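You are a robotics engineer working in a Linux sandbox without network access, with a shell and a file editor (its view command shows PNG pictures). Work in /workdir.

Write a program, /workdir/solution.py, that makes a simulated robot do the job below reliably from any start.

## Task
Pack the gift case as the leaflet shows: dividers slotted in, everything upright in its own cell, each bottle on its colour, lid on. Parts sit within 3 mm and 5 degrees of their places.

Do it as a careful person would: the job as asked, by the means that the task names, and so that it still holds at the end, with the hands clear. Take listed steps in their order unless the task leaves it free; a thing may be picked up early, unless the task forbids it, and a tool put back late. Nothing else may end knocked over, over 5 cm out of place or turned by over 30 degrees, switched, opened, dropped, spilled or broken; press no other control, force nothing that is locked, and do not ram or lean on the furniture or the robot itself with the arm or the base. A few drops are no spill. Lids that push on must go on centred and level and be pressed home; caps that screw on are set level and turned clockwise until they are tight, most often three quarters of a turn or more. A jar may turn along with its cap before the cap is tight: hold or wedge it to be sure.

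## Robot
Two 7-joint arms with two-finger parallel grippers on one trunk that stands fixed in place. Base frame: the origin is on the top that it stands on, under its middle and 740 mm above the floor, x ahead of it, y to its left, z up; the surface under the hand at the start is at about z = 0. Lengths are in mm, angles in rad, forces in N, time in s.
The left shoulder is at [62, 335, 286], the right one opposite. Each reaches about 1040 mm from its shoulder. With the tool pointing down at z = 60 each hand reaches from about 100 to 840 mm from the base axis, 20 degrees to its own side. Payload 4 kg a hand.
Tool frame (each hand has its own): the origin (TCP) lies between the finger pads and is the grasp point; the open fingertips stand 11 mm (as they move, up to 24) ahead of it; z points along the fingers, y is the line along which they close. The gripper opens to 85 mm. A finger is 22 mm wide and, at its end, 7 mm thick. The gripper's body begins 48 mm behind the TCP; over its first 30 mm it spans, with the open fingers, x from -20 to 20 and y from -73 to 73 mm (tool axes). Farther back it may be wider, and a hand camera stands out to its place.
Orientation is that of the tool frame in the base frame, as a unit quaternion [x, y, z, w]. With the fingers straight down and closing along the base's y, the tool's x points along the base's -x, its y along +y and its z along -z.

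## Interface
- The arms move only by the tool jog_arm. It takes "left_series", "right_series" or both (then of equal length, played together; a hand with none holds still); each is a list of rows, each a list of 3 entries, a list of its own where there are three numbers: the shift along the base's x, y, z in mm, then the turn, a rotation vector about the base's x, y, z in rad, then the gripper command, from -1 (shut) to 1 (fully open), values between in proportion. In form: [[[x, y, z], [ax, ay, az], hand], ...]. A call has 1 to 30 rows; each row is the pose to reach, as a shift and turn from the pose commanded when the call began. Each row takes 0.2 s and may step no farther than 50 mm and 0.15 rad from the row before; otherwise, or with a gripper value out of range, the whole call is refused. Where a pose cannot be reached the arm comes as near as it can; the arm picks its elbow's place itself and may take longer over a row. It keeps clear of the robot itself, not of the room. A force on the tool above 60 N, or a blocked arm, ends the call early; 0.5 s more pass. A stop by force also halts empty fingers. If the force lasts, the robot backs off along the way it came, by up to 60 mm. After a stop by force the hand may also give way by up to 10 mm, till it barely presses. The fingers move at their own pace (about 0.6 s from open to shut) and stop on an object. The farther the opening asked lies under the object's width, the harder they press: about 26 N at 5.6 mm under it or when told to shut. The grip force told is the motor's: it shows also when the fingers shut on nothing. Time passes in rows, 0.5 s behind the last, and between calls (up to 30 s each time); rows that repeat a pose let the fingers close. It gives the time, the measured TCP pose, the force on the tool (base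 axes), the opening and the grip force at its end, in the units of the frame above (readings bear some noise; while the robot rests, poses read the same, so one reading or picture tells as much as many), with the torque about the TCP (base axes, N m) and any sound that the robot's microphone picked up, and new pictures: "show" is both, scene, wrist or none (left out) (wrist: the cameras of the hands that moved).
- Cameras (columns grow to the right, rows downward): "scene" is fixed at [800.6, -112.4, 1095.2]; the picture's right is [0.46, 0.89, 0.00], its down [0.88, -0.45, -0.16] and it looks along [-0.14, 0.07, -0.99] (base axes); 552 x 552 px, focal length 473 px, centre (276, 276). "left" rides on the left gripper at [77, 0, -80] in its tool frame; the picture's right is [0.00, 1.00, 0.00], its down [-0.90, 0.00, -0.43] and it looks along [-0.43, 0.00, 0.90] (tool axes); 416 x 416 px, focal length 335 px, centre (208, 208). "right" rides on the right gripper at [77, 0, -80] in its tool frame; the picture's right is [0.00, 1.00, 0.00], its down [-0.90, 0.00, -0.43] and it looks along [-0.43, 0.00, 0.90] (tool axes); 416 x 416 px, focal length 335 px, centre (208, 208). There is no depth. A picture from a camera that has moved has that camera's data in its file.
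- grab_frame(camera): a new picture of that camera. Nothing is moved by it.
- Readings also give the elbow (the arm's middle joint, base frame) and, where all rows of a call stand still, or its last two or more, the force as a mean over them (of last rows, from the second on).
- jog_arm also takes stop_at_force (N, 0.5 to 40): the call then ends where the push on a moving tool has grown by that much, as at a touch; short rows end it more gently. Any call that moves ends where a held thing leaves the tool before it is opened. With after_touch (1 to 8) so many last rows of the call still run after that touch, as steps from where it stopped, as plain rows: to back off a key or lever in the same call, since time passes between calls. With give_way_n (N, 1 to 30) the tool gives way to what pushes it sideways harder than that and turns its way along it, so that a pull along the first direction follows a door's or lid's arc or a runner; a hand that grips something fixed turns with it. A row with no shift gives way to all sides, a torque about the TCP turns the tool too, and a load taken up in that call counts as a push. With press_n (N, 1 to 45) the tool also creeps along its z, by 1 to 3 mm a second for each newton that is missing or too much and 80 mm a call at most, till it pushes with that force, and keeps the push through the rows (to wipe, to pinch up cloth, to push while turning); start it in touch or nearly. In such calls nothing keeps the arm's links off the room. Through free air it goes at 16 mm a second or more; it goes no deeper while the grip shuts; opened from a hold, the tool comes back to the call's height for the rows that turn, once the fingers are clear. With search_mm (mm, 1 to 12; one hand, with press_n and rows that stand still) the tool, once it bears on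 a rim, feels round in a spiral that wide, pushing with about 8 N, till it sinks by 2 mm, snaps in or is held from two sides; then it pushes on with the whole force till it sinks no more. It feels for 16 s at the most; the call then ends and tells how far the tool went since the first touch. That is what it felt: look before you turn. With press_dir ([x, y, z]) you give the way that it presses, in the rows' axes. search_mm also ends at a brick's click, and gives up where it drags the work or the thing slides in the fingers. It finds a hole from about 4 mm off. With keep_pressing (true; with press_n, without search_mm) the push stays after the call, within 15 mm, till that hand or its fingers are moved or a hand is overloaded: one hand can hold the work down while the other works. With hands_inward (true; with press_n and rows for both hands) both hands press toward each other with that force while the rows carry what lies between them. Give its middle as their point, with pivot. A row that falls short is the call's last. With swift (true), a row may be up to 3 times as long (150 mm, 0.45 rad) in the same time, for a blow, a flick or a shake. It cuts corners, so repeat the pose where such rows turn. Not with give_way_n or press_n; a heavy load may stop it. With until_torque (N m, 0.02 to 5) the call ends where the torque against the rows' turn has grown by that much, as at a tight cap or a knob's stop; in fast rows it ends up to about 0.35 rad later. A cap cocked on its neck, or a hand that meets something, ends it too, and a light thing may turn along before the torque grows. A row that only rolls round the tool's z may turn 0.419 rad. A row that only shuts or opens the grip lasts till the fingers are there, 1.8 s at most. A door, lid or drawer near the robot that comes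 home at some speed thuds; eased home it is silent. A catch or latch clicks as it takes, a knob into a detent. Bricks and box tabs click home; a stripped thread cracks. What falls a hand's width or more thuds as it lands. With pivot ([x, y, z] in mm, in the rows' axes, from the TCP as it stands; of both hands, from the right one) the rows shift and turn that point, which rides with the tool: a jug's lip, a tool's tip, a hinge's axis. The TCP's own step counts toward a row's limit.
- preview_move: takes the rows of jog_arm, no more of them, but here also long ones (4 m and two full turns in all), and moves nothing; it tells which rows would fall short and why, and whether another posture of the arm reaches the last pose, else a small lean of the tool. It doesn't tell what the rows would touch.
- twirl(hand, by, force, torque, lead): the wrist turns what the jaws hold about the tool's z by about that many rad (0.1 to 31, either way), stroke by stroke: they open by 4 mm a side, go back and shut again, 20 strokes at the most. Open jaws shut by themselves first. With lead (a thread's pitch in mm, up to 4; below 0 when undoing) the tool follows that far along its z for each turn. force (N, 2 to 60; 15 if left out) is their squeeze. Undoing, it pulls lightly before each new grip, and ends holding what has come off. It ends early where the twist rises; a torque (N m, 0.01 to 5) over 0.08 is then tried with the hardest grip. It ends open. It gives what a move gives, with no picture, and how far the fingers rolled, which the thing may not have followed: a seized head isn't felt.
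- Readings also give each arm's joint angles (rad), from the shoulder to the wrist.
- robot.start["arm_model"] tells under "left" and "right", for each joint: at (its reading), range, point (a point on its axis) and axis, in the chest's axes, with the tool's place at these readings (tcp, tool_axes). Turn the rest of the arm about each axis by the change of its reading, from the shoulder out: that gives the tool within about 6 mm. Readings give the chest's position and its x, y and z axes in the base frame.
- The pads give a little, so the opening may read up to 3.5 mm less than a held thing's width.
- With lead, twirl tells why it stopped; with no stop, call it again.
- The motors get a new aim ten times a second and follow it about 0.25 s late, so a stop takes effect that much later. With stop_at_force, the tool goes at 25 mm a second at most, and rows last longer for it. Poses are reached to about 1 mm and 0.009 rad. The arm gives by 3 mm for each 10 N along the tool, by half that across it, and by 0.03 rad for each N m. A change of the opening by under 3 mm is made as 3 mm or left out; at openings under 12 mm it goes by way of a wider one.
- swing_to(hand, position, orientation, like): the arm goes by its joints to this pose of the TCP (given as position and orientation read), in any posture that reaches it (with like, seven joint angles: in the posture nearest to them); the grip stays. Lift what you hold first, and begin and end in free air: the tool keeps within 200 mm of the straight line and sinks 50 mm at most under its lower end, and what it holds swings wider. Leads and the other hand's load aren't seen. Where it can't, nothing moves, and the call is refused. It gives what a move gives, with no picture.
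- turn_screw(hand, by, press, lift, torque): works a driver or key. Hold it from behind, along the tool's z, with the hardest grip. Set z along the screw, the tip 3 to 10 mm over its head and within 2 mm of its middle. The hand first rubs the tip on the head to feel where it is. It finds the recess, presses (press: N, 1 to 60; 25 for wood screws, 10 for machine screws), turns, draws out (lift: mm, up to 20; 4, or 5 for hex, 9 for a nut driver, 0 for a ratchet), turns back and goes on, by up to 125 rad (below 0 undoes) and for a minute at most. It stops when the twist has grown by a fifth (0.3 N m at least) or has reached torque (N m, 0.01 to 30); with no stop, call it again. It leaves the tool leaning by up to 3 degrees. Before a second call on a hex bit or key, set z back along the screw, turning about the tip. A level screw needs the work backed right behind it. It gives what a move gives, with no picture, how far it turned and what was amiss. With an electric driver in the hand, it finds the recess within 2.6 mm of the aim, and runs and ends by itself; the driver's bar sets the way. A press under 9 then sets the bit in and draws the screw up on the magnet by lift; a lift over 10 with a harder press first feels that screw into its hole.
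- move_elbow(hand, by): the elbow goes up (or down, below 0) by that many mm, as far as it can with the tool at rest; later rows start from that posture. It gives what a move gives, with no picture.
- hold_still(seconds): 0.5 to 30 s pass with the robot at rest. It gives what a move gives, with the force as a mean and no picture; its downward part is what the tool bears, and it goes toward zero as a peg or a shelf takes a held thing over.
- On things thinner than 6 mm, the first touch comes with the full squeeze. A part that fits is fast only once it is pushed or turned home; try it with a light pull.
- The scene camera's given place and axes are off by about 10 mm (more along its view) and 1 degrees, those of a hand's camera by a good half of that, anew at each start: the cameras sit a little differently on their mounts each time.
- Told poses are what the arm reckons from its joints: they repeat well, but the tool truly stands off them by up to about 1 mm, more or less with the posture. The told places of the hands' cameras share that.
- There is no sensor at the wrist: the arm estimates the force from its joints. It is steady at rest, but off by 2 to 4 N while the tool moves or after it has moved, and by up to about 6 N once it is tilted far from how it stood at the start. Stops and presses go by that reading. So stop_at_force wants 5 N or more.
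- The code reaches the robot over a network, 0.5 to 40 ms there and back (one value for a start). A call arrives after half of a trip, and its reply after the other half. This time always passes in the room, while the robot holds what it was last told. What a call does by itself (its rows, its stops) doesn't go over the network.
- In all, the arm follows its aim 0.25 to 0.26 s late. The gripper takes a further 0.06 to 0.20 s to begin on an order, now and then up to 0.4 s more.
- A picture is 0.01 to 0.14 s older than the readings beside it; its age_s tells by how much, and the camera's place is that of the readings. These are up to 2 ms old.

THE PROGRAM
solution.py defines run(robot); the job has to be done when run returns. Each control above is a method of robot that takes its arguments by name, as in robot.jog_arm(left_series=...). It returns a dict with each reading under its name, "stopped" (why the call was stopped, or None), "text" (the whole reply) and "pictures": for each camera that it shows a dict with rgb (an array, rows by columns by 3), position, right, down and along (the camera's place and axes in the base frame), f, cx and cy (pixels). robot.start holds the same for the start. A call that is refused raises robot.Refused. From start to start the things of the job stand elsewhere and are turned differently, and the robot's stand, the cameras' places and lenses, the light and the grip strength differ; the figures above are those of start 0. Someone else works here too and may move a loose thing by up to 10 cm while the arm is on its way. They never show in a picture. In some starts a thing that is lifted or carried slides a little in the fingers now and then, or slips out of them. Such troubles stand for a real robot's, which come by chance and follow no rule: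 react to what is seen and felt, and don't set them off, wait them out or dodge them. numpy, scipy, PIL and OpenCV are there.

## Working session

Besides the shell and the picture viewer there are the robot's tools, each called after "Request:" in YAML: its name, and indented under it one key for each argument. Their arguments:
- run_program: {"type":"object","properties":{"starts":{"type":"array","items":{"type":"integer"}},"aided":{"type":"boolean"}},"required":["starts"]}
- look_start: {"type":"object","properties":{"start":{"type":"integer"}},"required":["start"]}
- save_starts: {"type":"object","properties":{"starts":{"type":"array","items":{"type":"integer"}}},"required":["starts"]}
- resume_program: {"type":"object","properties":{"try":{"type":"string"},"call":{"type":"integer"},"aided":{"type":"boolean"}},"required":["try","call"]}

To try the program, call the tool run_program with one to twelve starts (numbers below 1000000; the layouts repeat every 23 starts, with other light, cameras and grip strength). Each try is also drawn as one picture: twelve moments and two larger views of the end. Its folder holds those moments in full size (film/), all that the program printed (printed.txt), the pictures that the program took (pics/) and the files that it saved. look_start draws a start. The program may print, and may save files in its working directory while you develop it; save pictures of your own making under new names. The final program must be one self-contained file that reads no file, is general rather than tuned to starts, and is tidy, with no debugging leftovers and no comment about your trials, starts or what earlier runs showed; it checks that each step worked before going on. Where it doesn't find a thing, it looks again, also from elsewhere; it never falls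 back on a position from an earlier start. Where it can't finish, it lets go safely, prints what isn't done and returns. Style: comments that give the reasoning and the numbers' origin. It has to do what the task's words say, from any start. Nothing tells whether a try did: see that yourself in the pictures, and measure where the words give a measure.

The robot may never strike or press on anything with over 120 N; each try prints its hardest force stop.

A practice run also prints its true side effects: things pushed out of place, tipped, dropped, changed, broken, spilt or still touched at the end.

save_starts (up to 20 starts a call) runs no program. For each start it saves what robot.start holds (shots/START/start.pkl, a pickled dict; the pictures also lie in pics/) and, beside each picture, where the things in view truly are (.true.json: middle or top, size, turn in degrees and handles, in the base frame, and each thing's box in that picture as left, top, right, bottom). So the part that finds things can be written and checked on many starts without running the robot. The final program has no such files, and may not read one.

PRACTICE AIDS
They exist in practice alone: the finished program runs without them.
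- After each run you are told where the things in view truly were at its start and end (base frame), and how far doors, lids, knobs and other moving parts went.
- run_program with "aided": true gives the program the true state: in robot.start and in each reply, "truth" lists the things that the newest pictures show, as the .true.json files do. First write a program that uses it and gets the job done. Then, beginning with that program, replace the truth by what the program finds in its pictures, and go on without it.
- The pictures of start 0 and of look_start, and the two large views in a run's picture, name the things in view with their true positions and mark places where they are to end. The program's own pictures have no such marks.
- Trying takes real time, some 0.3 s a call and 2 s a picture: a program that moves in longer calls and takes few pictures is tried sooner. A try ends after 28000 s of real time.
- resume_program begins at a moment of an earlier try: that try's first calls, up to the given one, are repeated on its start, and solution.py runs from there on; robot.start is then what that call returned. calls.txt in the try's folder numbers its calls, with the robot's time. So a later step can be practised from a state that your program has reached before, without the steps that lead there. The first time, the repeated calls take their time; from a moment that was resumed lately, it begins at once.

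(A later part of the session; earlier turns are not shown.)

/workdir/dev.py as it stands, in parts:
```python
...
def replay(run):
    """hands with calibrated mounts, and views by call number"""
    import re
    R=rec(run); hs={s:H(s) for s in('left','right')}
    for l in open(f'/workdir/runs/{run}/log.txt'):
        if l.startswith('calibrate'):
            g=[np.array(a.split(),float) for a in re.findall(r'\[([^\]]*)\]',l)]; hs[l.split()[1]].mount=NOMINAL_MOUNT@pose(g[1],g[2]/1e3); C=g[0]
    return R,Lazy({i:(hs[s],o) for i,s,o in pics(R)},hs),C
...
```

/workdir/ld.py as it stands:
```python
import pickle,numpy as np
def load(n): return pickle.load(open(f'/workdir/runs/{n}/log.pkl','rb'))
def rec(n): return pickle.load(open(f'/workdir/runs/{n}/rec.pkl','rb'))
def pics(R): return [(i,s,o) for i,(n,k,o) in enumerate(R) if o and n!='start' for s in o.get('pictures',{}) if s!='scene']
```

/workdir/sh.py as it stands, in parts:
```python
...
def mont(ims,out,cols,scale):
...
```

```bash
cd /workdir; cat runs/017_start100/printed.txt; awk '/=== pack long/{f=1} f' runs/017_start100/log.txt | grep -v 'jog l' | head -150 | cut -c1-230
```

```text
Starting over with the long divider: it slipped out of the fingers.
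Starting over with the long divider: the long divider is not where it was last seen.
Starting over with the long divider: the long divider is not where it was last seen.
Stopped: the long divider could not be packed.
Not done: long divider, short divider 1, short divider 2, short divider 3, short divider 4, measure, recipe tube, green bottle, yellow bottle, orange bottle, red bottle, blue bottle, purple bottle, brown bottle, cream bottle, lid.
=== pack long divider
  #69 jog r 164.3 22 [492.8, -322.5, 305.4] F [1.0, 1.5, -1.1] w 13.7  
  #70 jog r 167.6 14 [513.4, -270.0, 288.4] F [0.7, 0.9, -1.3] w 13.7  
  #71 jog r 168.3 1 [513.4, -270.1, 288.4] F [0.7, 0.9, -1.3] w 13.7 {'show': 'wrist'} 
refit long divider 1 [ 558.33 -269.37    8.  ] [0.33 0.38 0.1  0.  ] 0.92 [254]
  #72 jog r 170.1 6 [558.0, -269.1, 144.4] F [0.5, 1.8, 0.3] w 13.7  
  #73 jog r 173.0 12 [558.7, -269.7, 99.7] F [0.9, 0.6, 0.1] w 13.7 {'stop_at_force': 6} 
  #74 jog r 173.7 1 [558.8, -269.4, 100.0] F [0.6, 0.8, 0.1] w 13.7 {'show': 'wrist'} 
refit long divider 2 [ 559.33 -273.04    8.  ] [-3.67 -1.   -1.23  0.  ] 0.74 [253 251]
     settle [ 0.53 -3.64  0.  ] [-1.41 -1.42 -3.94]
  #75 jog r 175.1 3 [558.7, -273.0, 100.3] F [2.1, 0.3, 0.0] w 13.7  
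     settle [ 0.63 -0.04 -0.3 ] [-4.24 -1.42 -3.94]
  #76 jog r 177.2 8 [559.0, -272.7, 71.4] F [1.0, 0.5, 0.2] w 13.7 {'stop_at_force': 6} 
  #77 jog r 178.5 3 [559.6, -272.2, 71.8] F [0.5, 0.6, 0.4] w 2.9  
  #78 jog r 180.2 8 [559.3, -272.3, 180.3] F [-1.1, -0.2, -1.8] w 0.0  stopped in row 7 (right hand): the held thing left the tool; the commanded pose is now the
  #79 jog r 181.5 3 [559.3, -272.3, 180.4] F [-0.7, -0.4, -1.7] w 14.0  
  #80 jog r 182.8 4 [558.9, -272.5, 230.2] F [0.2, 0.2, -3.7] w 14.0  
  #81 jog r 187.7 22 [485.9, -378.5, 303.8] F [0.8, 1.6, -3.1] w 14.0  
  #82 jog r 191.0 14 [450.3, -429.7, 339.8] F [0.9, 1.1, -1.7] w 14.0  
  #104 jog r 220.7 6 [431.5, -585.6, 321.0] F [0.6, -0.7, -0.5] w 14.0  
  #105 jog r 221.4 1 [431.3, -585.4, 320.9] F [0.5, -1.2, -0.5] w 14.0 {'show': 'wrist'} 
  #106 jog r 222.9 5 [431.5, -443.9, 321.1] F [0.1, -0.8, -2.1] w 14.0  
  #107 jog r 223.6 1 [431.6, -444.7, 321.1] F [0.2, -0.8, -2.1] w 14.0 {'show': 'wrist'} 
  #108 jog r 225.1 5 [431.3, -304.6, 321.0] F [0.5, -2.6, -0.8] w 14.0  
  #109 jog r 225.8 1 [431.2, -305.1, 321.1] F [0.6, -2.4, -0.5] w 14.0 {'show': 'wrist'} 
  #110 jog r 227.5 5 [432.4, -164.3, 320.8] F [-0.3, -2.4, -2.5] w 14.0  
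  #111 jog r 228.2 1 [432.4, -164.8, 320.8] F [-0.6, -2.4, -2.3] w 14.0 {'show': 'wrist'} 
  #112 jog r 229.7 5 [431.0, -25.0, 321.5] F [1.2, -1.2, -1.4] w 14.0  
  #113 jog r 230.4 1 [430.9, -25.1, 321.4] F [0.7, -1.4, -1.3] w 14.0 {'show': 'wrist'} 
  #114 jog r 231.9 5 [572.0, -25.4, 320.8] F [-1.3, -1.6, -1.4] w 14.0  
  #115 jog r 232.6 1 [571.9, -25.3, 320.8] F [-1.6, -1.5, -0.6] w 14.0 {'show': 'wrist'} 
  #116 jog r 234.3 5 [571.1, -165.7, 321.0] F [0.6, 0.7, -1.8] w 14.0  
  #117 jog r 235.0 1 [571.1, -165.4, 320.7] F [0.6, 0.6, -2.1] w 14.0 {'show': 'wrist'} 
  #118 jog r 236.7 5 [571.9, -305.1, 320.8] F [-0.4, 0.7, -2.6] w 14.0  
  #119 jog r 237.4 1 [571.8, -304.7, 321.1] F [-0.4, 0.7, -2.7] w 14.0 {'show': 'wrist'} 
  #120 jog r 238.9 5 [571.4, -445.7, 321.3] F [0.7, 0.4, -2.9] w 14.0  
  #121 jog r 239.6 1 [571.6, -445.2, 321.0] F [0.6, 0.6, -2.9] w 14.0 {'show': 'wrist'} 
  #122 jog r 241.2 5 [571.0, -585.2, 321.1] F [1.5, -0.6, -0.9] w 14.0  
  #123 jog r 241.9 1 [571.0, -585.5, 320.8] F [1.1, 0.1, -1.4] w 14.0 {'show': 'wrist'} 
  #124 jog r 244.0 7 [450.0, -430.1, 340.2] F [0.9, 0.4, -3.2] w 14.0  
refit case 1 [524.33  19.72   8.  ] [-0.2  -0.86  1.07  0.  ] 0.87 [0 0]
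refit long divider 2 [519.92  16.65  14.  ] [-3.07  4.41 -0.76 -0.01] 0.21 [0 0]
refit lid 1 [ 479.08 -253.32    8.  ] [ 0.77  0.84 -0.31 -0.  ] 0.81 [296 183]
tops [0.71 0.68 0.67 0.65 0.61 0.6  0.58 0.56 0.56 0.49]
costs [0.25 0.11 0.08 0.23 0.48 0.19 0.05 0.25 0.21 0.19] margin 0.34
refit measure 1 [592.48 348.29   8.  ] [0.48 0.29 0.27 0.  ] 0.9 [0 0]
refit recipe tube 1 [529.7  442.55   8.  ] [-0.3   0.55 -0.57 -0.  ] 0.99 [0 0]
refit green bottle 1 [607.76 413.36   8.  ] [-0.24 -0.64 -1.02 -0.  ] 0.93 [0 0]
refit yellow bottle 1 [460.57 405.76   8.  ] [ 0.57 -0.24 -0.71  0.  ] 0.94 [0 0]
refit orange bottle 1 [662.51  -3.81   8.  ] [-1.49  0.19 -0.5  -0.  ] 0.73 [0 0]
refit red bottle 1 [587.53 271.31   8.  ] [-0.47 -0.69 -0.6   0.  ] 0.93 [0 0]
refit blue bottle 1 [606.28 209.22   8.  ] [ 0.28 -0.78 -1.1  -0.  ] 0.72 [0 0]
refit purple bottle 1 [695.74 383.28   8.  ] [-0.26  1.28 -1.18  0.  ] 0.89 [0 0]
refit brown bottle 1 [386.72  -7.22   8.  ] [ 0.72  0.78 -0.19  0.  ] 0.85 [0 0]
refit cream bottle 1 [529.44 352.41   8.  ] [-0.56  0.41 -0.04  0.  ] 0.9 [0 0]
refit long divider 2 [ 609.02 -266.33    8.  ] [-0.33  0.98  0.07  0.  ] 0.64 [236 132]
refit short divider 1 1 [ 658.76 -204.26    8.  ] [-0.26 -0.76  0.48 -0.01] 0.85 [149   0]
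refit short divider 2 1 [ 658.91 -334.06    8.  ] [-0.06 -0.91  0.36 -0.01] 0.9 [117 134]
refit short divider 3 2 [ 544.94 -200.19    8.  ] [-4.13  1.29  0.22 -0.04] 0.64 [144   0]
refit short divider 4 2 [680.    56.55   8.  ] [ 0.55  0.02  0.19 -0.  ] 0.33 [0 0]
refit short divider 4 2 [ 280.25 -128.19    8.  ] [-6.15 -0.79  0.2  -0.01] 0.33 [0 0]
refit short divider 4 2 [693.69 555.88   8.  ] [0.3  0.13 0.12 0.03] 0.55 [0 0]
=== pack long divider
  #125 jog r 276.0 22 [527.0, -320.2, 305.3] F [-0.1, 2.4, -1.7] w 14.0  
  #126 jog r 279.3 14 [564.6, -266.0, 288.7] F [-0.1, -0.1, -1.8] w 14.0  
  #127 jog r 280.0 1 [564.5, -266.1, 288.9] F [-0.2, 0.1, -1.6] w 14.0 {'show': 'wrist'} 
refit long divider 1 [ 608.41 -271.71    8.  ] [-5.38  0.62  0.02 -0.  ] 0.75 [253]
  #128 jog r 281.9 6 [608.0, -272.3, 143.6] F [0.8, 0.3, -0.5] w 14.0  
  #129 jog r 284.6 11 [608.1, -271.3, 99.8] F [1.7, -0.4, -1.5] w 14.0 {'stop_at_force': 6} 
  #130 jog r 285.3 1 [608.1, -271.2, 100.0] F [1.6, -0.4, -1.5] w 14.0 {'show': 'wrist'} 
refit long divider 1 [ 609.03 -269.51    8.  ] [ 2.2  -0.62 -1.28  0.  ] 0.84 [253 257]
     settle [0.93 1.69 0.  ] [ 2.83  0.   -0.66]
  #131 jog r 286.5 3 [609.2, -269.6, 100.3] F [-0.1, 0.1, -2.0] w 14.0  
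     settle [-0.17  0.09 -0.3 ] [ 2.83  0.   -0.66]
  #132 jog r 288.6 8 [609.2, -269.8, 72.0] F [0.6, 1.0, -0.7] w 14.0 {'stop_at_force': 6} 
  #133 jog r 290.1 3 [609.2, -269.8, 71.9] F [0.4, 1.0, -0.9] w 0.0  
  #134 jog r 291.6 3 [609.2, -269.8, 71.9] F [0.5, 1.0, -0.8] w 14.0  
  #135 jog r 292.7 3 [609.2, -269.8, 71.9] F [0.5, 0.7, -1.0] w 14.0  
  #136 jog r 294.6 7 [608.8, -269.8, 175.7] F [1.4, -0.6, -3.2] w 14.0  
  #137 jog r 295.9 4 [609.0, -269.9, 229.5] F [2.1, 0.9, -2.4] w 14.0  
  #138 jog r 300.8 22 [502.3, -377.1, 303.6] F [1.0, 1.1, -0.6] w 14.0  
  #139 jog r 304.1 14 [449.5, -429.9, 339.9] F [1.1, 1.1, -1.8] w 14.0  
  #161 jog r 332.9 7 [419.1, -609.8, 320.5] F [-0.4, -0.6, -0.1] w 14.0  
  #162 jog r 333.6 1 [419.3, -609.5, 320.7] F [-0.5, -0.6, -0.2] w 14.0 {'show': 'wrist'} 
  #163 jog r 335.1 5 [419.4, -469.9, 321.6] F [0.1, -1.0, -1.5] w 14.0  
  #164 jog r 335.8 1 [419.2, -470.2, 321.1] F [0.3, -1.0, -2.5] w 14.0 {'show': 'wrist'} 
  #165 jog r 337.3 5 [419.1, -329.9, 321.6] F [1.2, -1.2, -1.3] w 14.0  
  #166 jog r 338.0 1 [419.0, -330.3, 321.6] F [1.2, -1.1, -1.2] w 14.0 {'show': 'wrist'} 
  #167 jog r 339.5 5 [419.3, -189.8, 320.9] F [1.1, -1.3, -3.3] w 14.0  
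  #168 jog r 340.2 1 [419.2, -189.8, 320.8] F [0.9, -1.4, -3.4] w 14.0 {'show': 'wrist'} 
  #169 jog r 341.8 5 [418.9, -50.0, 320.6] F [1.7, -1.0, -1.3] w 14.0  
  #170 jog r 342.5 1 [418.7, -50.5, 320.7] F [1.9, -1.1, -1.4] w 14.0 {'show': 'wrist'} 
  #171 jog r 344.0 5 [559.0, -49.7, 320.6] F [2.0, 0.6, -1.7] w 14.0  
  #172 jog r 344.7 1 [558.7, -50.0, 321.0] F [1.8, 0.2, -1.6] w 14.0 {'show': 'wrist'} 
  #173 jog r 346.2 5 [559.0, -190.9, 321.7] F [1.7, -0.2, -1.2] w 14.0  
  #174 jog r 346.9 1 [559.1, -190.5, 321.4] F [1.6, 0.3, -1.3] w 14.0 {'show': 'wrist'} 
  #175 jog r 348.4 5 [559.0, -329.8, 321.0] F [1.0, 0.1, -1.8] w 14.0  
  #176 jog r 349.1 1 [559.1, -329.6, 320.8] F [1.2, -0.1, -1.6] w 14.0 {'show': 'wrist'} 
  #177 jog r 350.6 5 [559.1, -470.5, 320.5] F [-0.7, -0.4, -0.7] w 14.0  
  #178 jog r 351.4 1 [559.1, -470.1, 320.8] F [-0.7, -0.4, -0.6] w 14.0 {'show': 'wrist'} 
  #179 jog r 353.0 5 [558.4, -610.5, 320.4] F [0.1, -0.4, -0.8] w 14.0  
  #180 jog r 353.7 1 [558.6, -610.2, 320.7] F [-0.1, -0.9, -0.8] w 14.0 {'show': 'wrist'} 
  #181 jog r 355.9 8 [449.9, -429.9, 341.2] F [1.8, 2.0, -3.0] w 14.0  
refit case 1 [524.9  19.4   8. ] [-0.32 -0.57  0.5  -0.  ] 0.71 [0 0]
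refit long divider 2 [519.26  17.62  14.  ] [-1.79  5.64 -0.38 -0.01] 0.18 [0 0]
refit lid 1 [ 479.16 -253.87    8.  ] [ 0.22  0.82  0.57 -0.  ] 0.8 [268 138]
tops [0.7  0.67 0.66 0.64 0.6  0.58 0.58 0.57 0.55 0.45]
costs [0.26 0.09 0.11 0.3  0.32 0.03 0.22 0.27 0.25 0.17] margin 0.42
refit measure 1 [592.53 348.23   8.  ] [0.53 0.23 0.29 0.  ] 0.91 [0 0]
refit recipe tube 1 [529.71 442.46   8.  ] [-0.29  0.46 -0.71  0.  ] 0.99 [0 0]
refit green bottle 1 [607.77 413.29   8.  ] [-0.23 -0.71 -0.87 -0.  ] 0.92 [0 0]
refit yellow bottle 1 [460.57 405.57   8.  ] [ 0.57 -0.43 -0.64  0.  ] 0.96 [0 0]
refit orange bottle 1 [662.64  -4.04   8.  ] [-1.36 -0.04  0.46  0.  ] 0.76 [0 0]
refit red bottle 1 [587.41 271.24   8.  ] [-0.59  1.24 -0.66 -0.  ] 0.96 [0 0]
refit blue bottle 1 [606.37 209.07   8.  ] [ 0.37 -0.93 -1.19 -0.  ] 0.79 [0 0]
refit purple bottle 1 [695.65 383.17   8.  ] [-0.35  1.17 -0.34 -0.  ] 0.89 [0 0]
refit brown bottle 1 [386.84  -7.37   8.  ] [ 0.84  0.63 -0.44 -0.  ] 0.78 [0 0]
refit cream bottle 1 [529.55 352.37   8.  ] [-0.45  0.37 -0.36 -0.  ] 0.9 [0 0]
refit long divider 2 [ 658.68 -271.69    8.  ] [ 0.32 -0.68  0.35  0.  ] 0.6 [247 118]
refit short divider 1 1 [ 608.9 -333.7    8. ] [ 0.31  1.1   0.46 -0.01] 0.84 [117 113]
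refit short divider 2 1 [ 608.84 -204.19    8.  ] [-0.18  1.16  0.14 -0.01] 0.88 [122   0]
refit short divider 3 2 [ 544.87 -198.17    8.  ] [-4.11  1.36  0.35 -0.05] 0.64 [116   0]
refit short divider 4 2 [698.59 545.05   8.  ] [ 0.54 -0.98 -0.   -0.02] 0.34 [0 0]
refit short divider 4 2 [745.71 593.14   8.  ] [-2.87  0.18  0.04 -0.01] 0.33 [0 0]
refit short divider 4 2 [678.41  57.46   8.  ] [-0.52 -0.43  0.06  0.02] 0.38 [0 0]
refit short divider 4 2 [ 280.25 -128.69    8.  ] [-0.68 -0.27  0.22 -0.05] 0.32 [0 0]
refit short divider 4 2 [748.15 625.9    8.  ] [-0.1  -0.15  0.   -0.01] 0.24 [0 0]
refit short divider 4 2 [ 319.31 -128.57    8.  ] [-0.6   0.66  0.35  0.01] 0.46 [6 0]
refit short divider 4 2 [ 622.67 -551.47    8.  ] [ 1.35 -0.48  0.15  0.03] 0.6 [ 51 105]
=== pack long divider
  #182 jog r 387.0 22 [560.2, -323.8, 304.5] F [2.0, -0.1, 0.7] w 14.0  
  #183 jog r 390.3 14 [614.1, -271.4, 288.1] F [-0.4, 2.0, -1.7] w 14.0  
  #184 jog r 391.0 1 [614.2, -271.3, 288.1] F [-0.2, 1.9, -1.1] w 14.0 {'show': 'wrist'} 
refit long divider 1 [ 658.44 -271.76    8.  ] [-0.08  0.24  0.04 -0.  ] 0.76 [253]
  #185 jog r 392.9 6 [658.0, -272.4, 143.2] F [1.4, 1.8, -0.8] w 14.0  
  #186 jog r 395.6 11 [658.6, -271.7, 100.1] F [2.7, 0.9, -0.9] w 14.0 {'stop_at_force': 6} 
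  #187 jog r 396.3 1 [658.8, -271.8, 100.4] F [3.0, 0.8, -0.9] w 14.0 {'show': 'wrist'} 
refit long divider 2 [ 659.45 -273.65    8.  ] [-1.89 -1.01 -0.5   0.  ] 0.73 [253 249]
     settle [ 0.65 -1.85  0.  ] [ 2.83  0.   -2.51]
  #188 jog r 397.7 3 [659.5, -273.0, 100.5] F [2.3, 0.8, -1.0] w 14.0  
     settle [-0.05 -0.65 -0.1 ] [ 2.83  0.   -2.51]
  #189 jog r 399.8 8 [658.5, -273.6, 71.9] F [0.7, -0.8, -2.8] w 14.0 {'stop_at_force': 6} 
  #190 jog r 401.3 3 [659.5, -273.3, 71.8] F [0.0, -1.2, -1.7] w 0.0  
  #191 jog r 402.6 3 [659.5, -273.4, 71.7] F [0.0, -1.3, -1.7] w 14.0  
  #192 jog r 403.7 3 [659.5, -273.3, 71.7] F [0.2, -1.1, -1.7] w 14.0  
  #193 jog r 405.6 7 [659.1, -273.7, 175.2] F [1.8, -0.4, -3.6] w 14.0  
  #194 jog r 406.9 4 [659.2, -273.7, 230.7] F [2.1, 0.5, -1.1] w 14.0  
  #195 jog r 411.9 22 [518.8, -378.9, 303.1] F [0.9, 1.8, -1.2] w 14.0  
  #196 jog r 415.2 14 [449.7, -430.4, 339.2] F [0.1, 0.1, -1.0] w 14.0  
  #218 jog r 441.8 6 [444.2, -559.8, 321.0] F [0.8, -1.1, -3.2] w 14.0  
```

```bash
cd /workdir; cat > t30.py <<'E'
from dev import *
R,Vw,C=replay('017_start100')
ims=[cv2.resize(Vw[i].rgb.astype(np.uint8),None,fx=1.5,fy=1.5) for i in (71,74,109,119,127,184)]
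mont(ims,3)
E
cat sh.py; python t30.py; grep -n 'refit' runs/017_start100/log.txt | head -20
```

```text
import pickle,sys
from PIL import Image
def mont(ims,out,cols,scale):
    ims=[Image.fromarray(i) for i in ims]
    w=int(max(i.width for i in ims)*scale);h=int(max(i.height for i in ims)*scale)
    rows=(len(ims)+cols-1)//cols
    M=Image.new('RGB',(w*cols,h*rows))
    for k,i in enumerate(ims):
        M.paste(i.resize((int(i.width*scale),int(i.height*scale)),Image.BICUBIC),((k%cols)*w,(k//cols)*h))
    M.save(out)
80:refit lid 1 [ 478.79 -253.78    8.  ] [ 0.35  1.18  0.42 -0.  ] 0.88 [332 217]
83:refit measure 1 [592.53 348.28   8.  ] [0.53 0.28 0.12 0.  ] 0.91 [0 0]
84:refit recipe tube 1 [529.55 442.4    8.  ] [-0.45  0.4  -0.58  0.  ] 0.99 [0 0]
85:refit green bottle 1 [607.62 413.29   8.  ] [-0.38 -0.71 -1.03 -0.  ] 0.9 [0 0]
86:refit yellow bottle 1 [460.56 405.58   8.  ] [ 0.56 -0.42 -0.56  0.  ] 0.94 [0 0]
87:refit orange bottle 1 [662.34  -3.89   8.  ] [-1.66  0.11  0.08 -0.  ] 0.78 [0 0]
88:refit red bottle 1 [587.32 271.3    8.  ] [-0.68 -0.7  -0.6  -0.  ] 0.84 [0 0]
89:refit blue bottle 1 [606.21 209.17   8.  ] [ 0.21 -0.83 -1.28  0.  ] 0.74 [0 0]
90:refit purple bottle 1 [695.52 383.05   8.  ] [-0.48  1.05 -0.41  0.  ] 0.87 [0 0]
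91:refit brown bottle 1 [386.42  -7.29   8.  ] [ 0.42  0.71 -0.07 -0.  ] 0.86 [0 0]
92:refit cream bottle 1 [529.43 352.44   8.  ] [-0.57  0.44 -0.49 -0.  ] 0.91 [0 0]
93:refit long divider 1 [ 558.71 -269.7     8.  ] [-1.7  -0.71  0.24  0.  ] 0.78 [253 174]
94:refit short divider 1 1 [ 658.55 -204.5     8.  ] [-0.51 -0.54  0.48 -0.01] 0.88 [181   0]
95:refit short divider 2 1 [ 658.68 -334.21    8.  ] [-0.21 -0.68  0.53 -0.  ] 0.91 [106 181]
96:refit short divider 3 1 [ 608.65 -204.57    8.  ] [-0.57 -0.65  0.33 -0.01] 0.86 [175   0]
97:refit short divider 4 1 [ 608.82 -334.16    8.  ] [-0.16 -0.82  0.54 -0.  ] 0.91 [ 92 181]
102:refit long divider 1 [ 558.33 -269.37    8.  ] [0.33 0.38 0.1  0.  ] 0.92 [254]
106:refit long divider 2 [ 559.33 -273.04    8.  ] [-3.67 -1.   -1.23  0.  ] 0.74 [253 251]
159:refit case 1 [524.33  19.72   8.  ] [-0.2  -0.86  1.07  0.  ] 0.87 [0 0]
160:refit long divider 2 [519.92  16.65  14.  ] [-3.07  4.41 -0.76 -0.01] 0.21 [0 0]Traceback (most recent call last):
  File "/workdir/t30.py", line 4, in <module>
    mont(ims,3)
    ~~~~^^^^^^^
TypeError: mont() missing 2 required positional arguments: 'cols' and 'scale'
```

View /workdir/v/a.png

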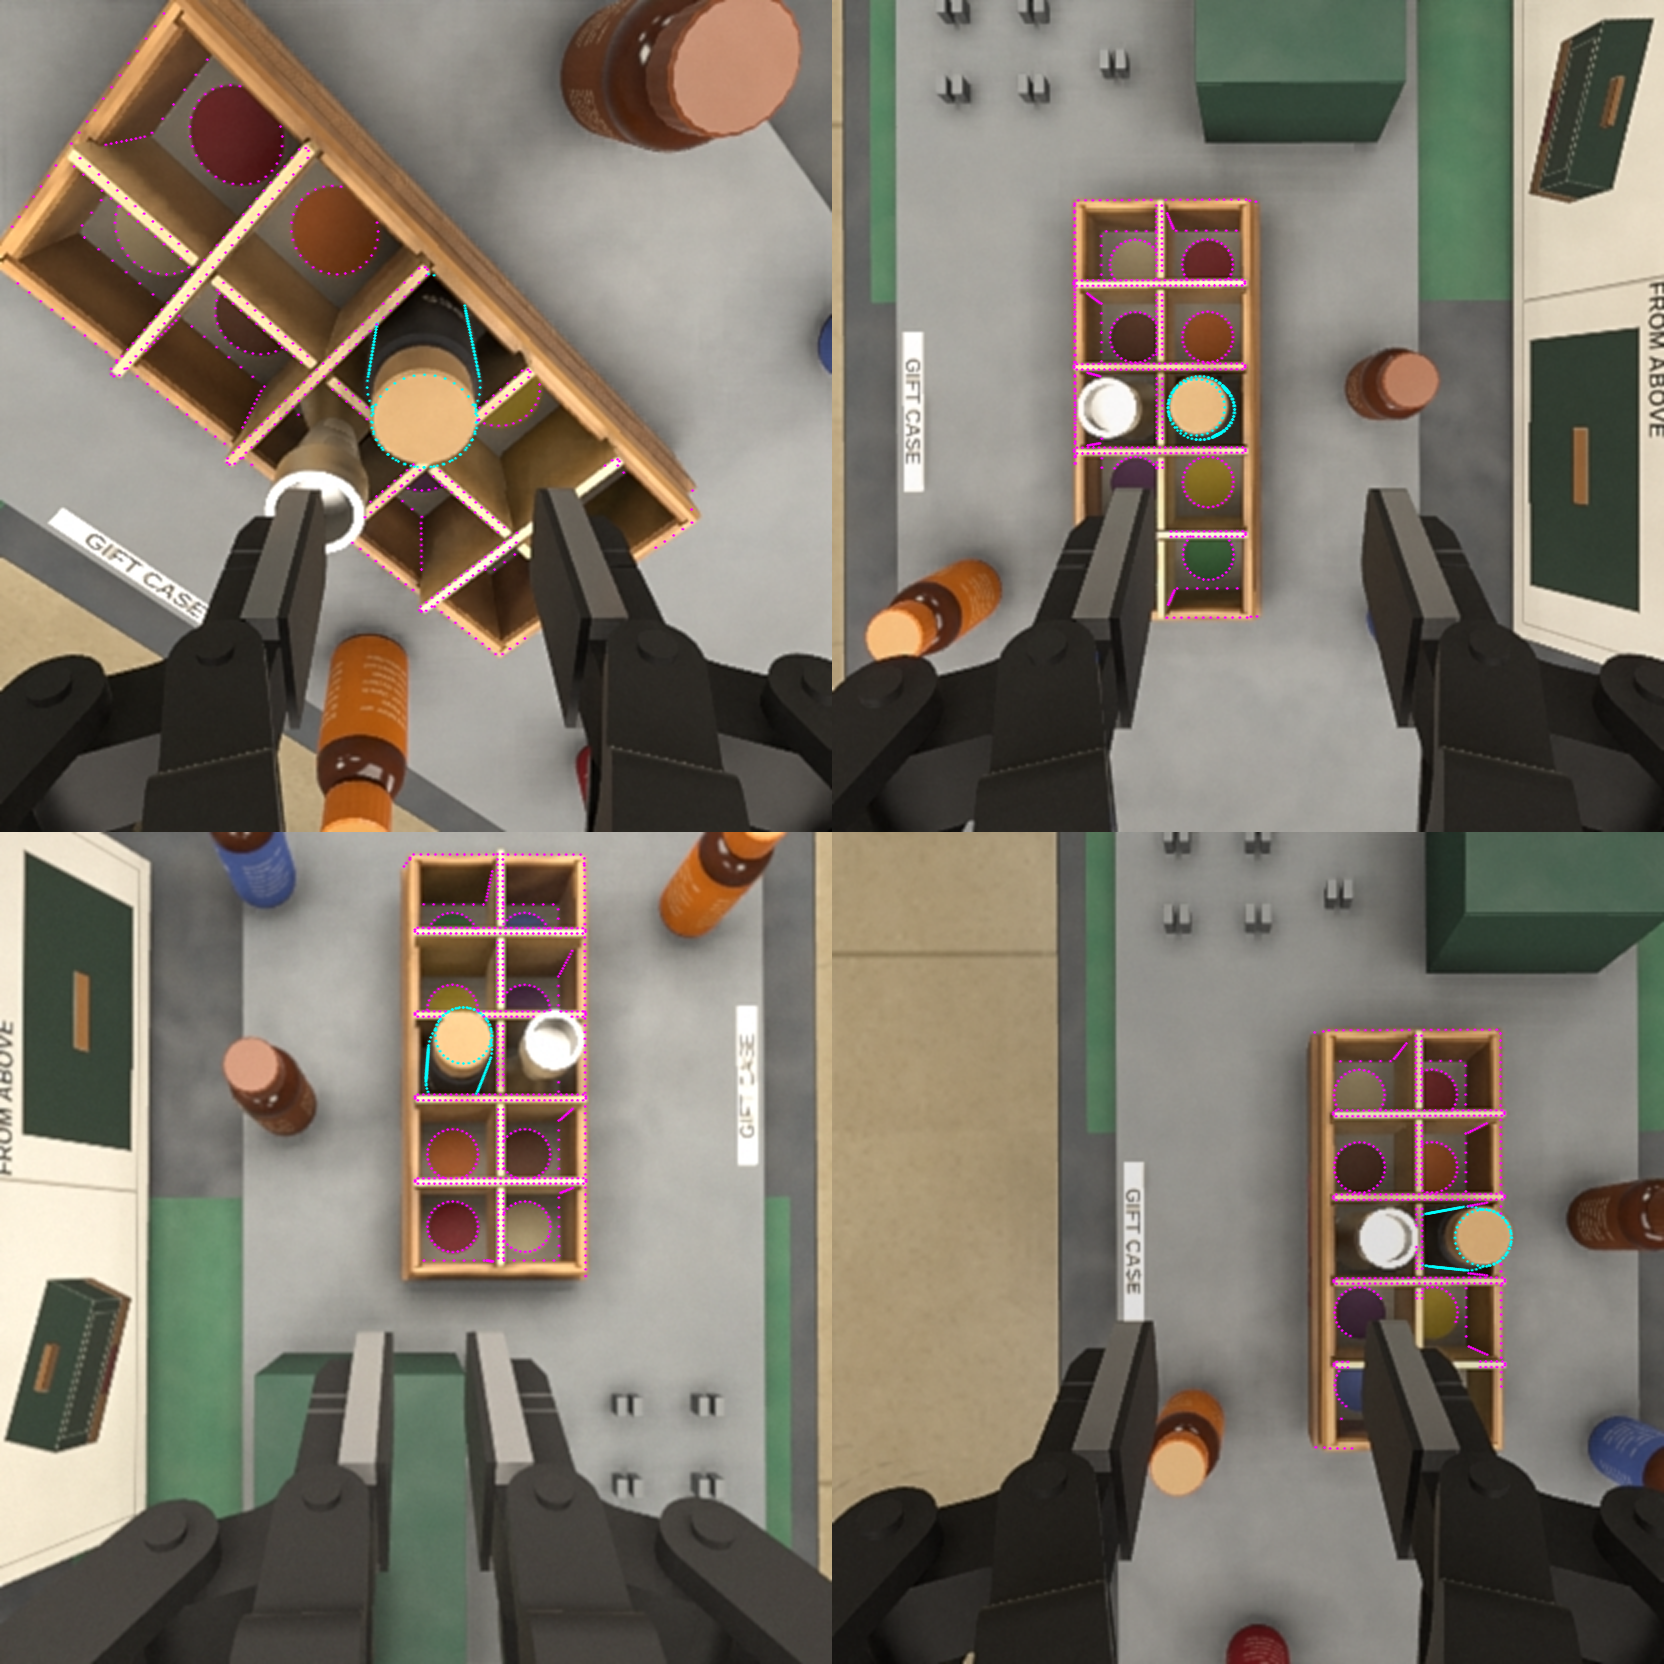

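```bash
cd /workdir; cat > show.py <<'E'
from dev import *
run=sys.argv[1]; R,Vw,C=replay(run)
ids=[int(a) for a in sys.argv[2:]]
mont([Vw[i].rgb.astype(np.uint8) for i in ids],'v/a.png',3 if len(ids)!=4 else 2,1.3)
E
python show.py 017_start100 71 74 109 119 127 184
```

```text
(no output)
```

View /workdir/v/a.png

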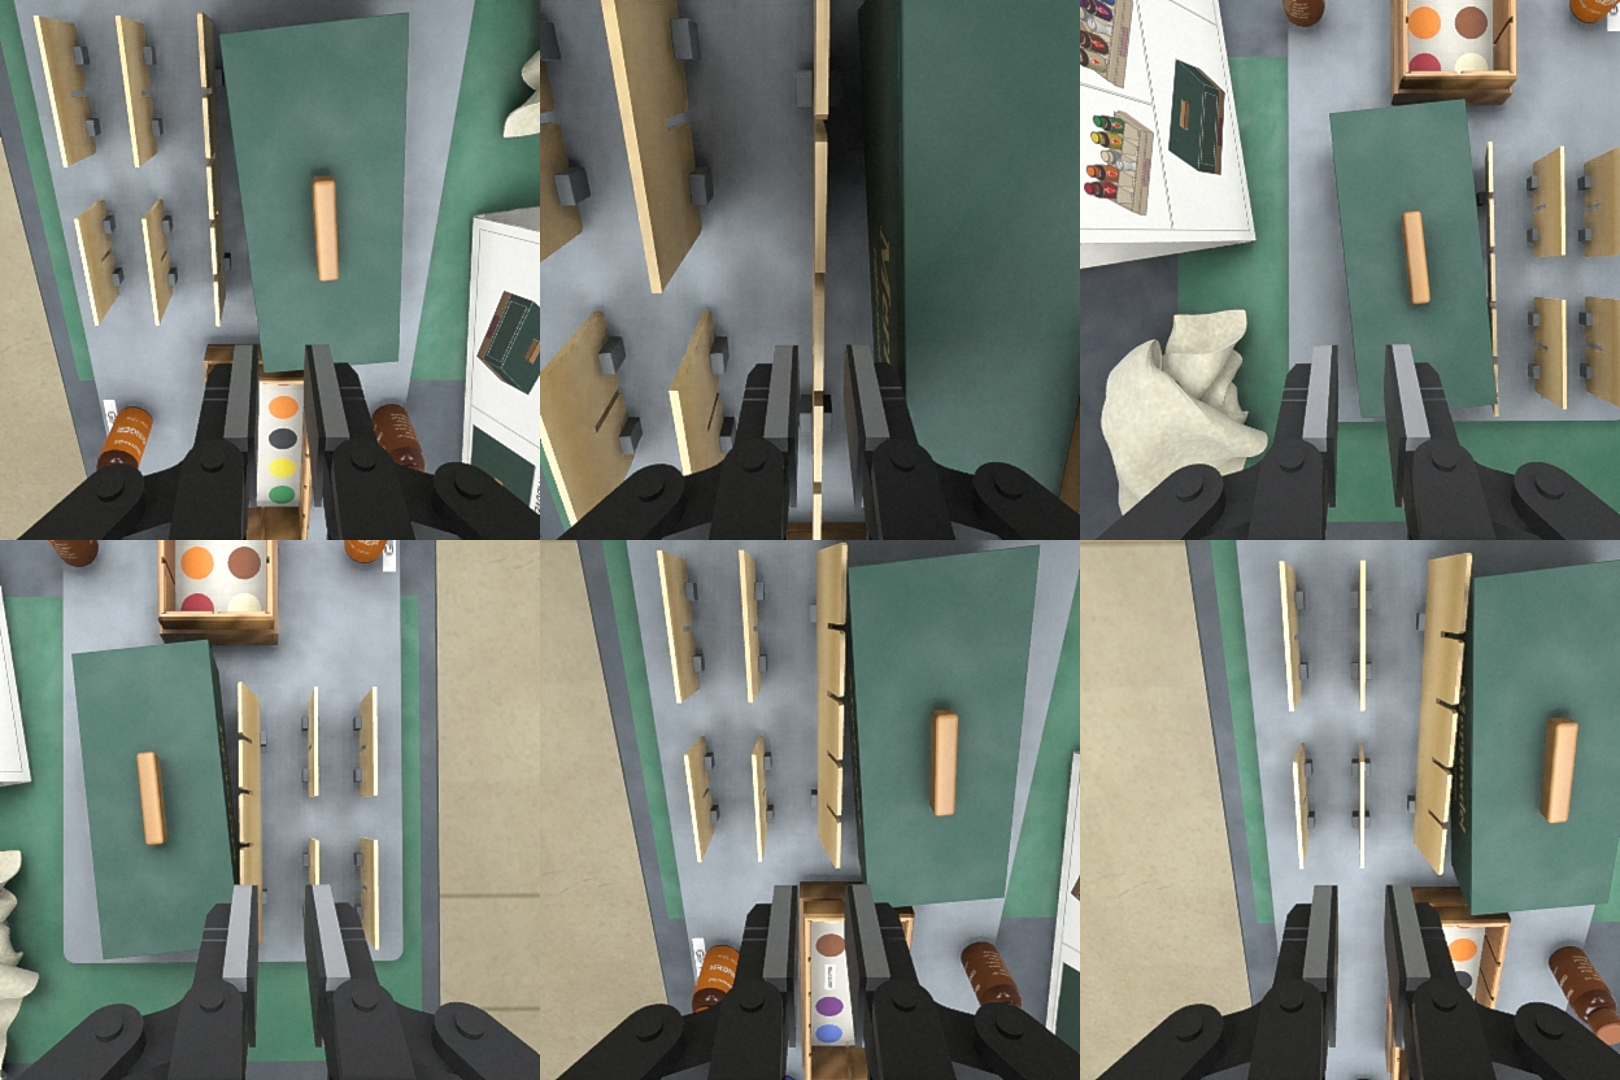

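```bash
cd /workdir; cat runs/017_start102/printed.txt; awk '/=== pack recipe/{f=1} f' runs/017_start102/log.txt | grep -v 'settle' | head -70 | cut -c1-230
```

```text
Starting over with the recipe tube: the recipe tube does not go in.
Starting over with the recipe tube: the recipe tube is not where it was last seen.
Starting over with the recipe tube: the recipe tube is not where it was last seen.
Stopped: the recipe tube could not be packed.
Not done: recipe tube, green bottle, yellow bottle, orange bottle, red bottle, blue bottle, purple bottle, brown bottle, cream bottle, lid.
=== pack recipe tube
  #278 jog r 609.5 4 [548.0, -79.3, 230.0] F [0.7, -0.1, 1.3] w 40.3  
  #279 jog r 612.8 14 [450.5, -430.5, 340.2] F [1.1, -1.3, 1.0] w 40.3  
  #280 jog l 614.7 7 [478.5, 311.1, 191.2] F [0.0, 1.4, -0.5] w 40.7  
  #281 jog l 615.4 1 [478.6, 311.3, 191.3] F [0.1, 1.4, -0.4] w 40.7 {'show': 'wrist'} 
refit recipe tube 1 [479.18 311.21   8.  ] [-0.25 -0.22  0.82  0.  ] 0.82 [181]
  #282 jog l 616.4 2 [479.9, 311.1, 143.9] F [0.6, -0.4, -0.3] w 40.7  
  #283 jog l 617.5 3 [479.1, 311.8, 132.8] F [3.1, -0.2, -0.4] w 40.7 {'stop_at_force': 6} 
  #284 jog l 618.2 1 [479.0, 311.9, 132.7] F [3.0, 0.0, -0.2] w 40.7 {'show': 'wrist'} 
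refit recipe tube 1 [479.18 311.01   8.  ] [-0.  -0.2  1.9  0. ] 0.84 [182 190]
  #285 jog l 619.5 3 [479.5, 311.1, 132.5] F [1.6, 0.4, -1.5] w 40.7  
  #286 jog l 620.6 3 [479.0, 311.0, 132.6] F [2.9, 0.7, -0.9] w 40.7  
  #287 jog l 622.7 8 [479.0, 311.2, 104.8] F [1.4, -0.3, -0.2] w 40.7 {'stop_at_force': 6} 
  #288 jog l 624.0 3 [479.0, 311.2, 105.0] F [1.4, -0.4, 0.6] w 24.5   heard:crack
  #289 jog l 626.1 8 [478.7, 310.6, 222.7] F [2.0, 0.0, -1.8] w 24.5  
  #290 jog l 629.4 14 [503.4, -79.3, 220.5] F [0.9, 0.1, -0.2] w 24.5  
  #291 jog l 630.1 1 [503.4, -79.2, 220.9] F [1.2, -0.2, -0.7] w 24.5 {'show': 'wrist'} 
sight 11 sup [0.92 0.62] [743 116] dcase [-0.93 -0.35  2.05] -0.7 dpart [ 6.26 -0.33 -3.28] [-3. -9. -0.]
   foot [  5.2    4.18 104.2 ] tilt 13 held [ -6.89  -0.45 102.71]
  #292 jog l 634.1 3 [506.8, -82.5, 227.8] F [1.7, 1.1, 0.0] w 24.5  
  #293 jog l 637.2 13 [506.2, -83.6, 178.3] F [0.5, -0.8, -1.4] w 24.5 {'stop_at_force': 6} 
  #294 jog l 637.9 1 [506.2, -83.8, 178.9] F [0.8, -1.0, -1.5] w 24.5 {'show': 'wrist'} 
sight 11 sup [0.96 0.72] [643 116] dcase [-0.61 -0.29  2.02] 0.2 dpart [1.38 0.27 0.39] [-1. -9. -0.]
   foot [ 1.25  1.33 59.87] tilt 6 held [ -9.36   0.14 104.9 ]
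  #295 jog l 641.8 3 [506.7, -85.2, 180.6] F [1.0, -0.7, -2.4] w 24.5  
  #296 jog l 642.9 3 [507.1, -84.9, 180.4] F [1.3, 0.3, -2.3] w 24.5  
  #297 jog l 643.6 1 [507.0, -84.9, 180.7] F [0.8, 0.5, -2.2] w 24.5 {'show': 'wrist'} 
sight 11 sup [0.96 0.72] [667 116] dcase [0.41 0.02 2.23] 0.3 dpart [0.12 0.23 2.12] [-0. -4. -0.]
   foot [ 0.38  1.18 61.26] tilt 10 held [ -9.7    0.14 105.3 ]
  #298 jog l 647.6 3 [508.3, -85.1, 180.5] F [0.6, 0.9, -2.3] w 24.5  
  #299 jog l 648.8 3 [507.5, -84.4, 181.8] F [1.5, 0.5, -0.7] w 24.5  
  #300 jog l 649.5 1 [507.6, -84.5, 181.6] F [1.8, 0.7, -0.6] w 24.5 {'show': 'wrist'} 
sight 11 sup [0.97 0.74] [646 116] dcase [-0.14  0.15  2.12] -0.0 dpart [-0.33  0.24  2.58] [ 0. -2.  0.]
   foot [-0.16 -0.11 62.75] tilt 3 held [ -9.69   0.25 104.64]
  #301 jog l 656.7 25 [508.2, -85.2, 166.5] F [0.5, 1.5, -0.3] w 24.5 {'stop_at_force': 6} stopped in row 21 (left hand): the force on the tool changed by as much as was asked; the 
   BLOCKED
  #302 jog l 658.2 5 [507.6, -84.5, 184.8] F [2.7, 0.3, -2.3] w 24.5  
  #303 jog l 658.9 1 [507.6, -84.5, 184.9] F [2.7, 0.4, -2.1] w 24.5 {'show': 'wrist'} 
sight 11 sup [0.95 0.74] [687 116] dcase [-0.1   0.01  2.13] -0.3 dpart [0.05 0.25 1.88] [ 1. -1.  0.]
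   foot [-0.14 -0.05 65.71] tilt 5 held [ -9.83   0.33 104.99]
  #304 jog l 662.2 1 [507.8, -84.8, 180.9] F [1.2, 0.8, -0.6] w 24.5 {'stop_at_force': 6} 
  #305 jog l 663.0 1 [507.7, -84.7, 180.8] F [1.0, 0.8, -0.4] w 24.5 {'show': 'wrist'} 
sight 11 sup [0.96 0.75] [648 116] dcase [ 0.12 -0.14  2.05] -0.3 dpart [-0.03  0.27  2.53] [-0. -1. -0.]
   foot [-0.21 -0.13 62.18] tilt 6 held [ -9.75   0.26 104.41]
  #306 jog l 670.2 25 [507.9, -84.5, 166.6] F [1.1, 0.2, 1.4] w 24.5 {'stop_at_force': 6} stopped in row 20 (left hand): the force on the tool changed by as much as was asked; the 
   BLOCKED
  #307 jog l 671.8 5 [508.1, -84.8, 184.6] F [1.2, 1.6, -1.8] w 24.5  
  #308 jog l 672.5 1 [508.0, -84.7, 184.1] F [1.1, 1.5, -1.6] w 24.5 {'show': 'wrist'} 
sight 11 sup [0.95 0.75] [683 116] dcase [ 0.15 -0.02  2.01] 0.4 dpart [0.2  0.27 1.39] [ 1. -0. -0.]
   foot [-0.2  -0.19 65.37] tilt 6 held [ -9.8    0.35 104.53]
  #309 jog l 675.7 1 [507.1, -83.5, 181.6] F [1.0, 0.2, -0.8] w 24.5 {'stop_at_force': 6} 
  #310 jog l 676.8 3 [506.7, -83.2, 180.2] F [-0.2, 0.6, 0.4] w 24.5  
  #311 jog l 677.9 3 [508.1, -84.1, 180.9] F [0.8, 2.3, 0.0] w 24.5  
  #312 jog l 678.6 1 [508.0, -84.2, 180.9] F [0.9, 2.3, 0.0] w 24.5 {'show': 'wrist'} 
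sight 11 sup [0.96 0.72] [646 116] dcase [-0.12 -0.17  2.11] 0.0 dpart [-0.03  0.42  2.11] [ 1. -1.  0.]
   foot [ 0.48 -0.31 62.17] tilt 6 held [ -9.81   0.34 104.53]
  #313 jog l 685.5 25 [508.2, -84.2, 166.9] F [0.8, 0.2, 1.8] w 24.5 {'stop_at_force': 6} stopped in row 19 (left hand): the force on the tool changed by as much as was asked; the 
   BLOCKED
  #314 jog l 687.0 5 [507.9, -83.6, 184.8] F [1.5, 0.4, -0.4] w 24.5  
  #315 jog l 687.7 1 [508.0, -83.6, 184.6] F [1.6, 0.5, -0.2] w 24.5 {'show': 'wrist'} 
sight 11 sup [0.95 0.73] [650 116] dcase [0.06 0.23 1.93] 0.1 dpart [0.37 0.28 1.27] [ 1.  0. -0.]
   foot [ 1.09  0.12 65.4 ] tilt 6 held [-10.25   0.43 104.98]
  #316 jog l 691.2 1 [507.2, -85.0, 180.7] F [2.3, -1.2, -1.5] w 24.5 {'stop_at_force': 6} 
  #317 jog l 692.3 3 [507.8, -85.8, 180.5] F [1.1, 0.0, 1.2] w 24.5  
  #318 jog l 693.0 1 [507.8, -85.7, 180.9] F [1.0, -0.1, 1.1] w 24.5 {'show': 'wrist'} 
sight 11 sup [0.95 0.75] [678 116] dcase [-0.12 -0.05  2.23] -0.1 dpart [-0.4   0.25  3.01] [ 0.  2. -0.]
   foot [-1.38 -0.34 62.08] tilt 4 held [ -9.56   0.34 104.62]
  #319 jog l 700.5 25 [508.1, -86.1, 166.8] F [1.3, -1.0, -0.1] w 24.5 {'stop_at_force': 6} stopped in row 22 (left hand): the force on the tool changed by as much as was asked; the 
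   BLOCKED
  #320 jog l 702.0 5 [507.8, -85.8, 185.3] F [0.4, 1.1, -1.3] w 24.5  
```

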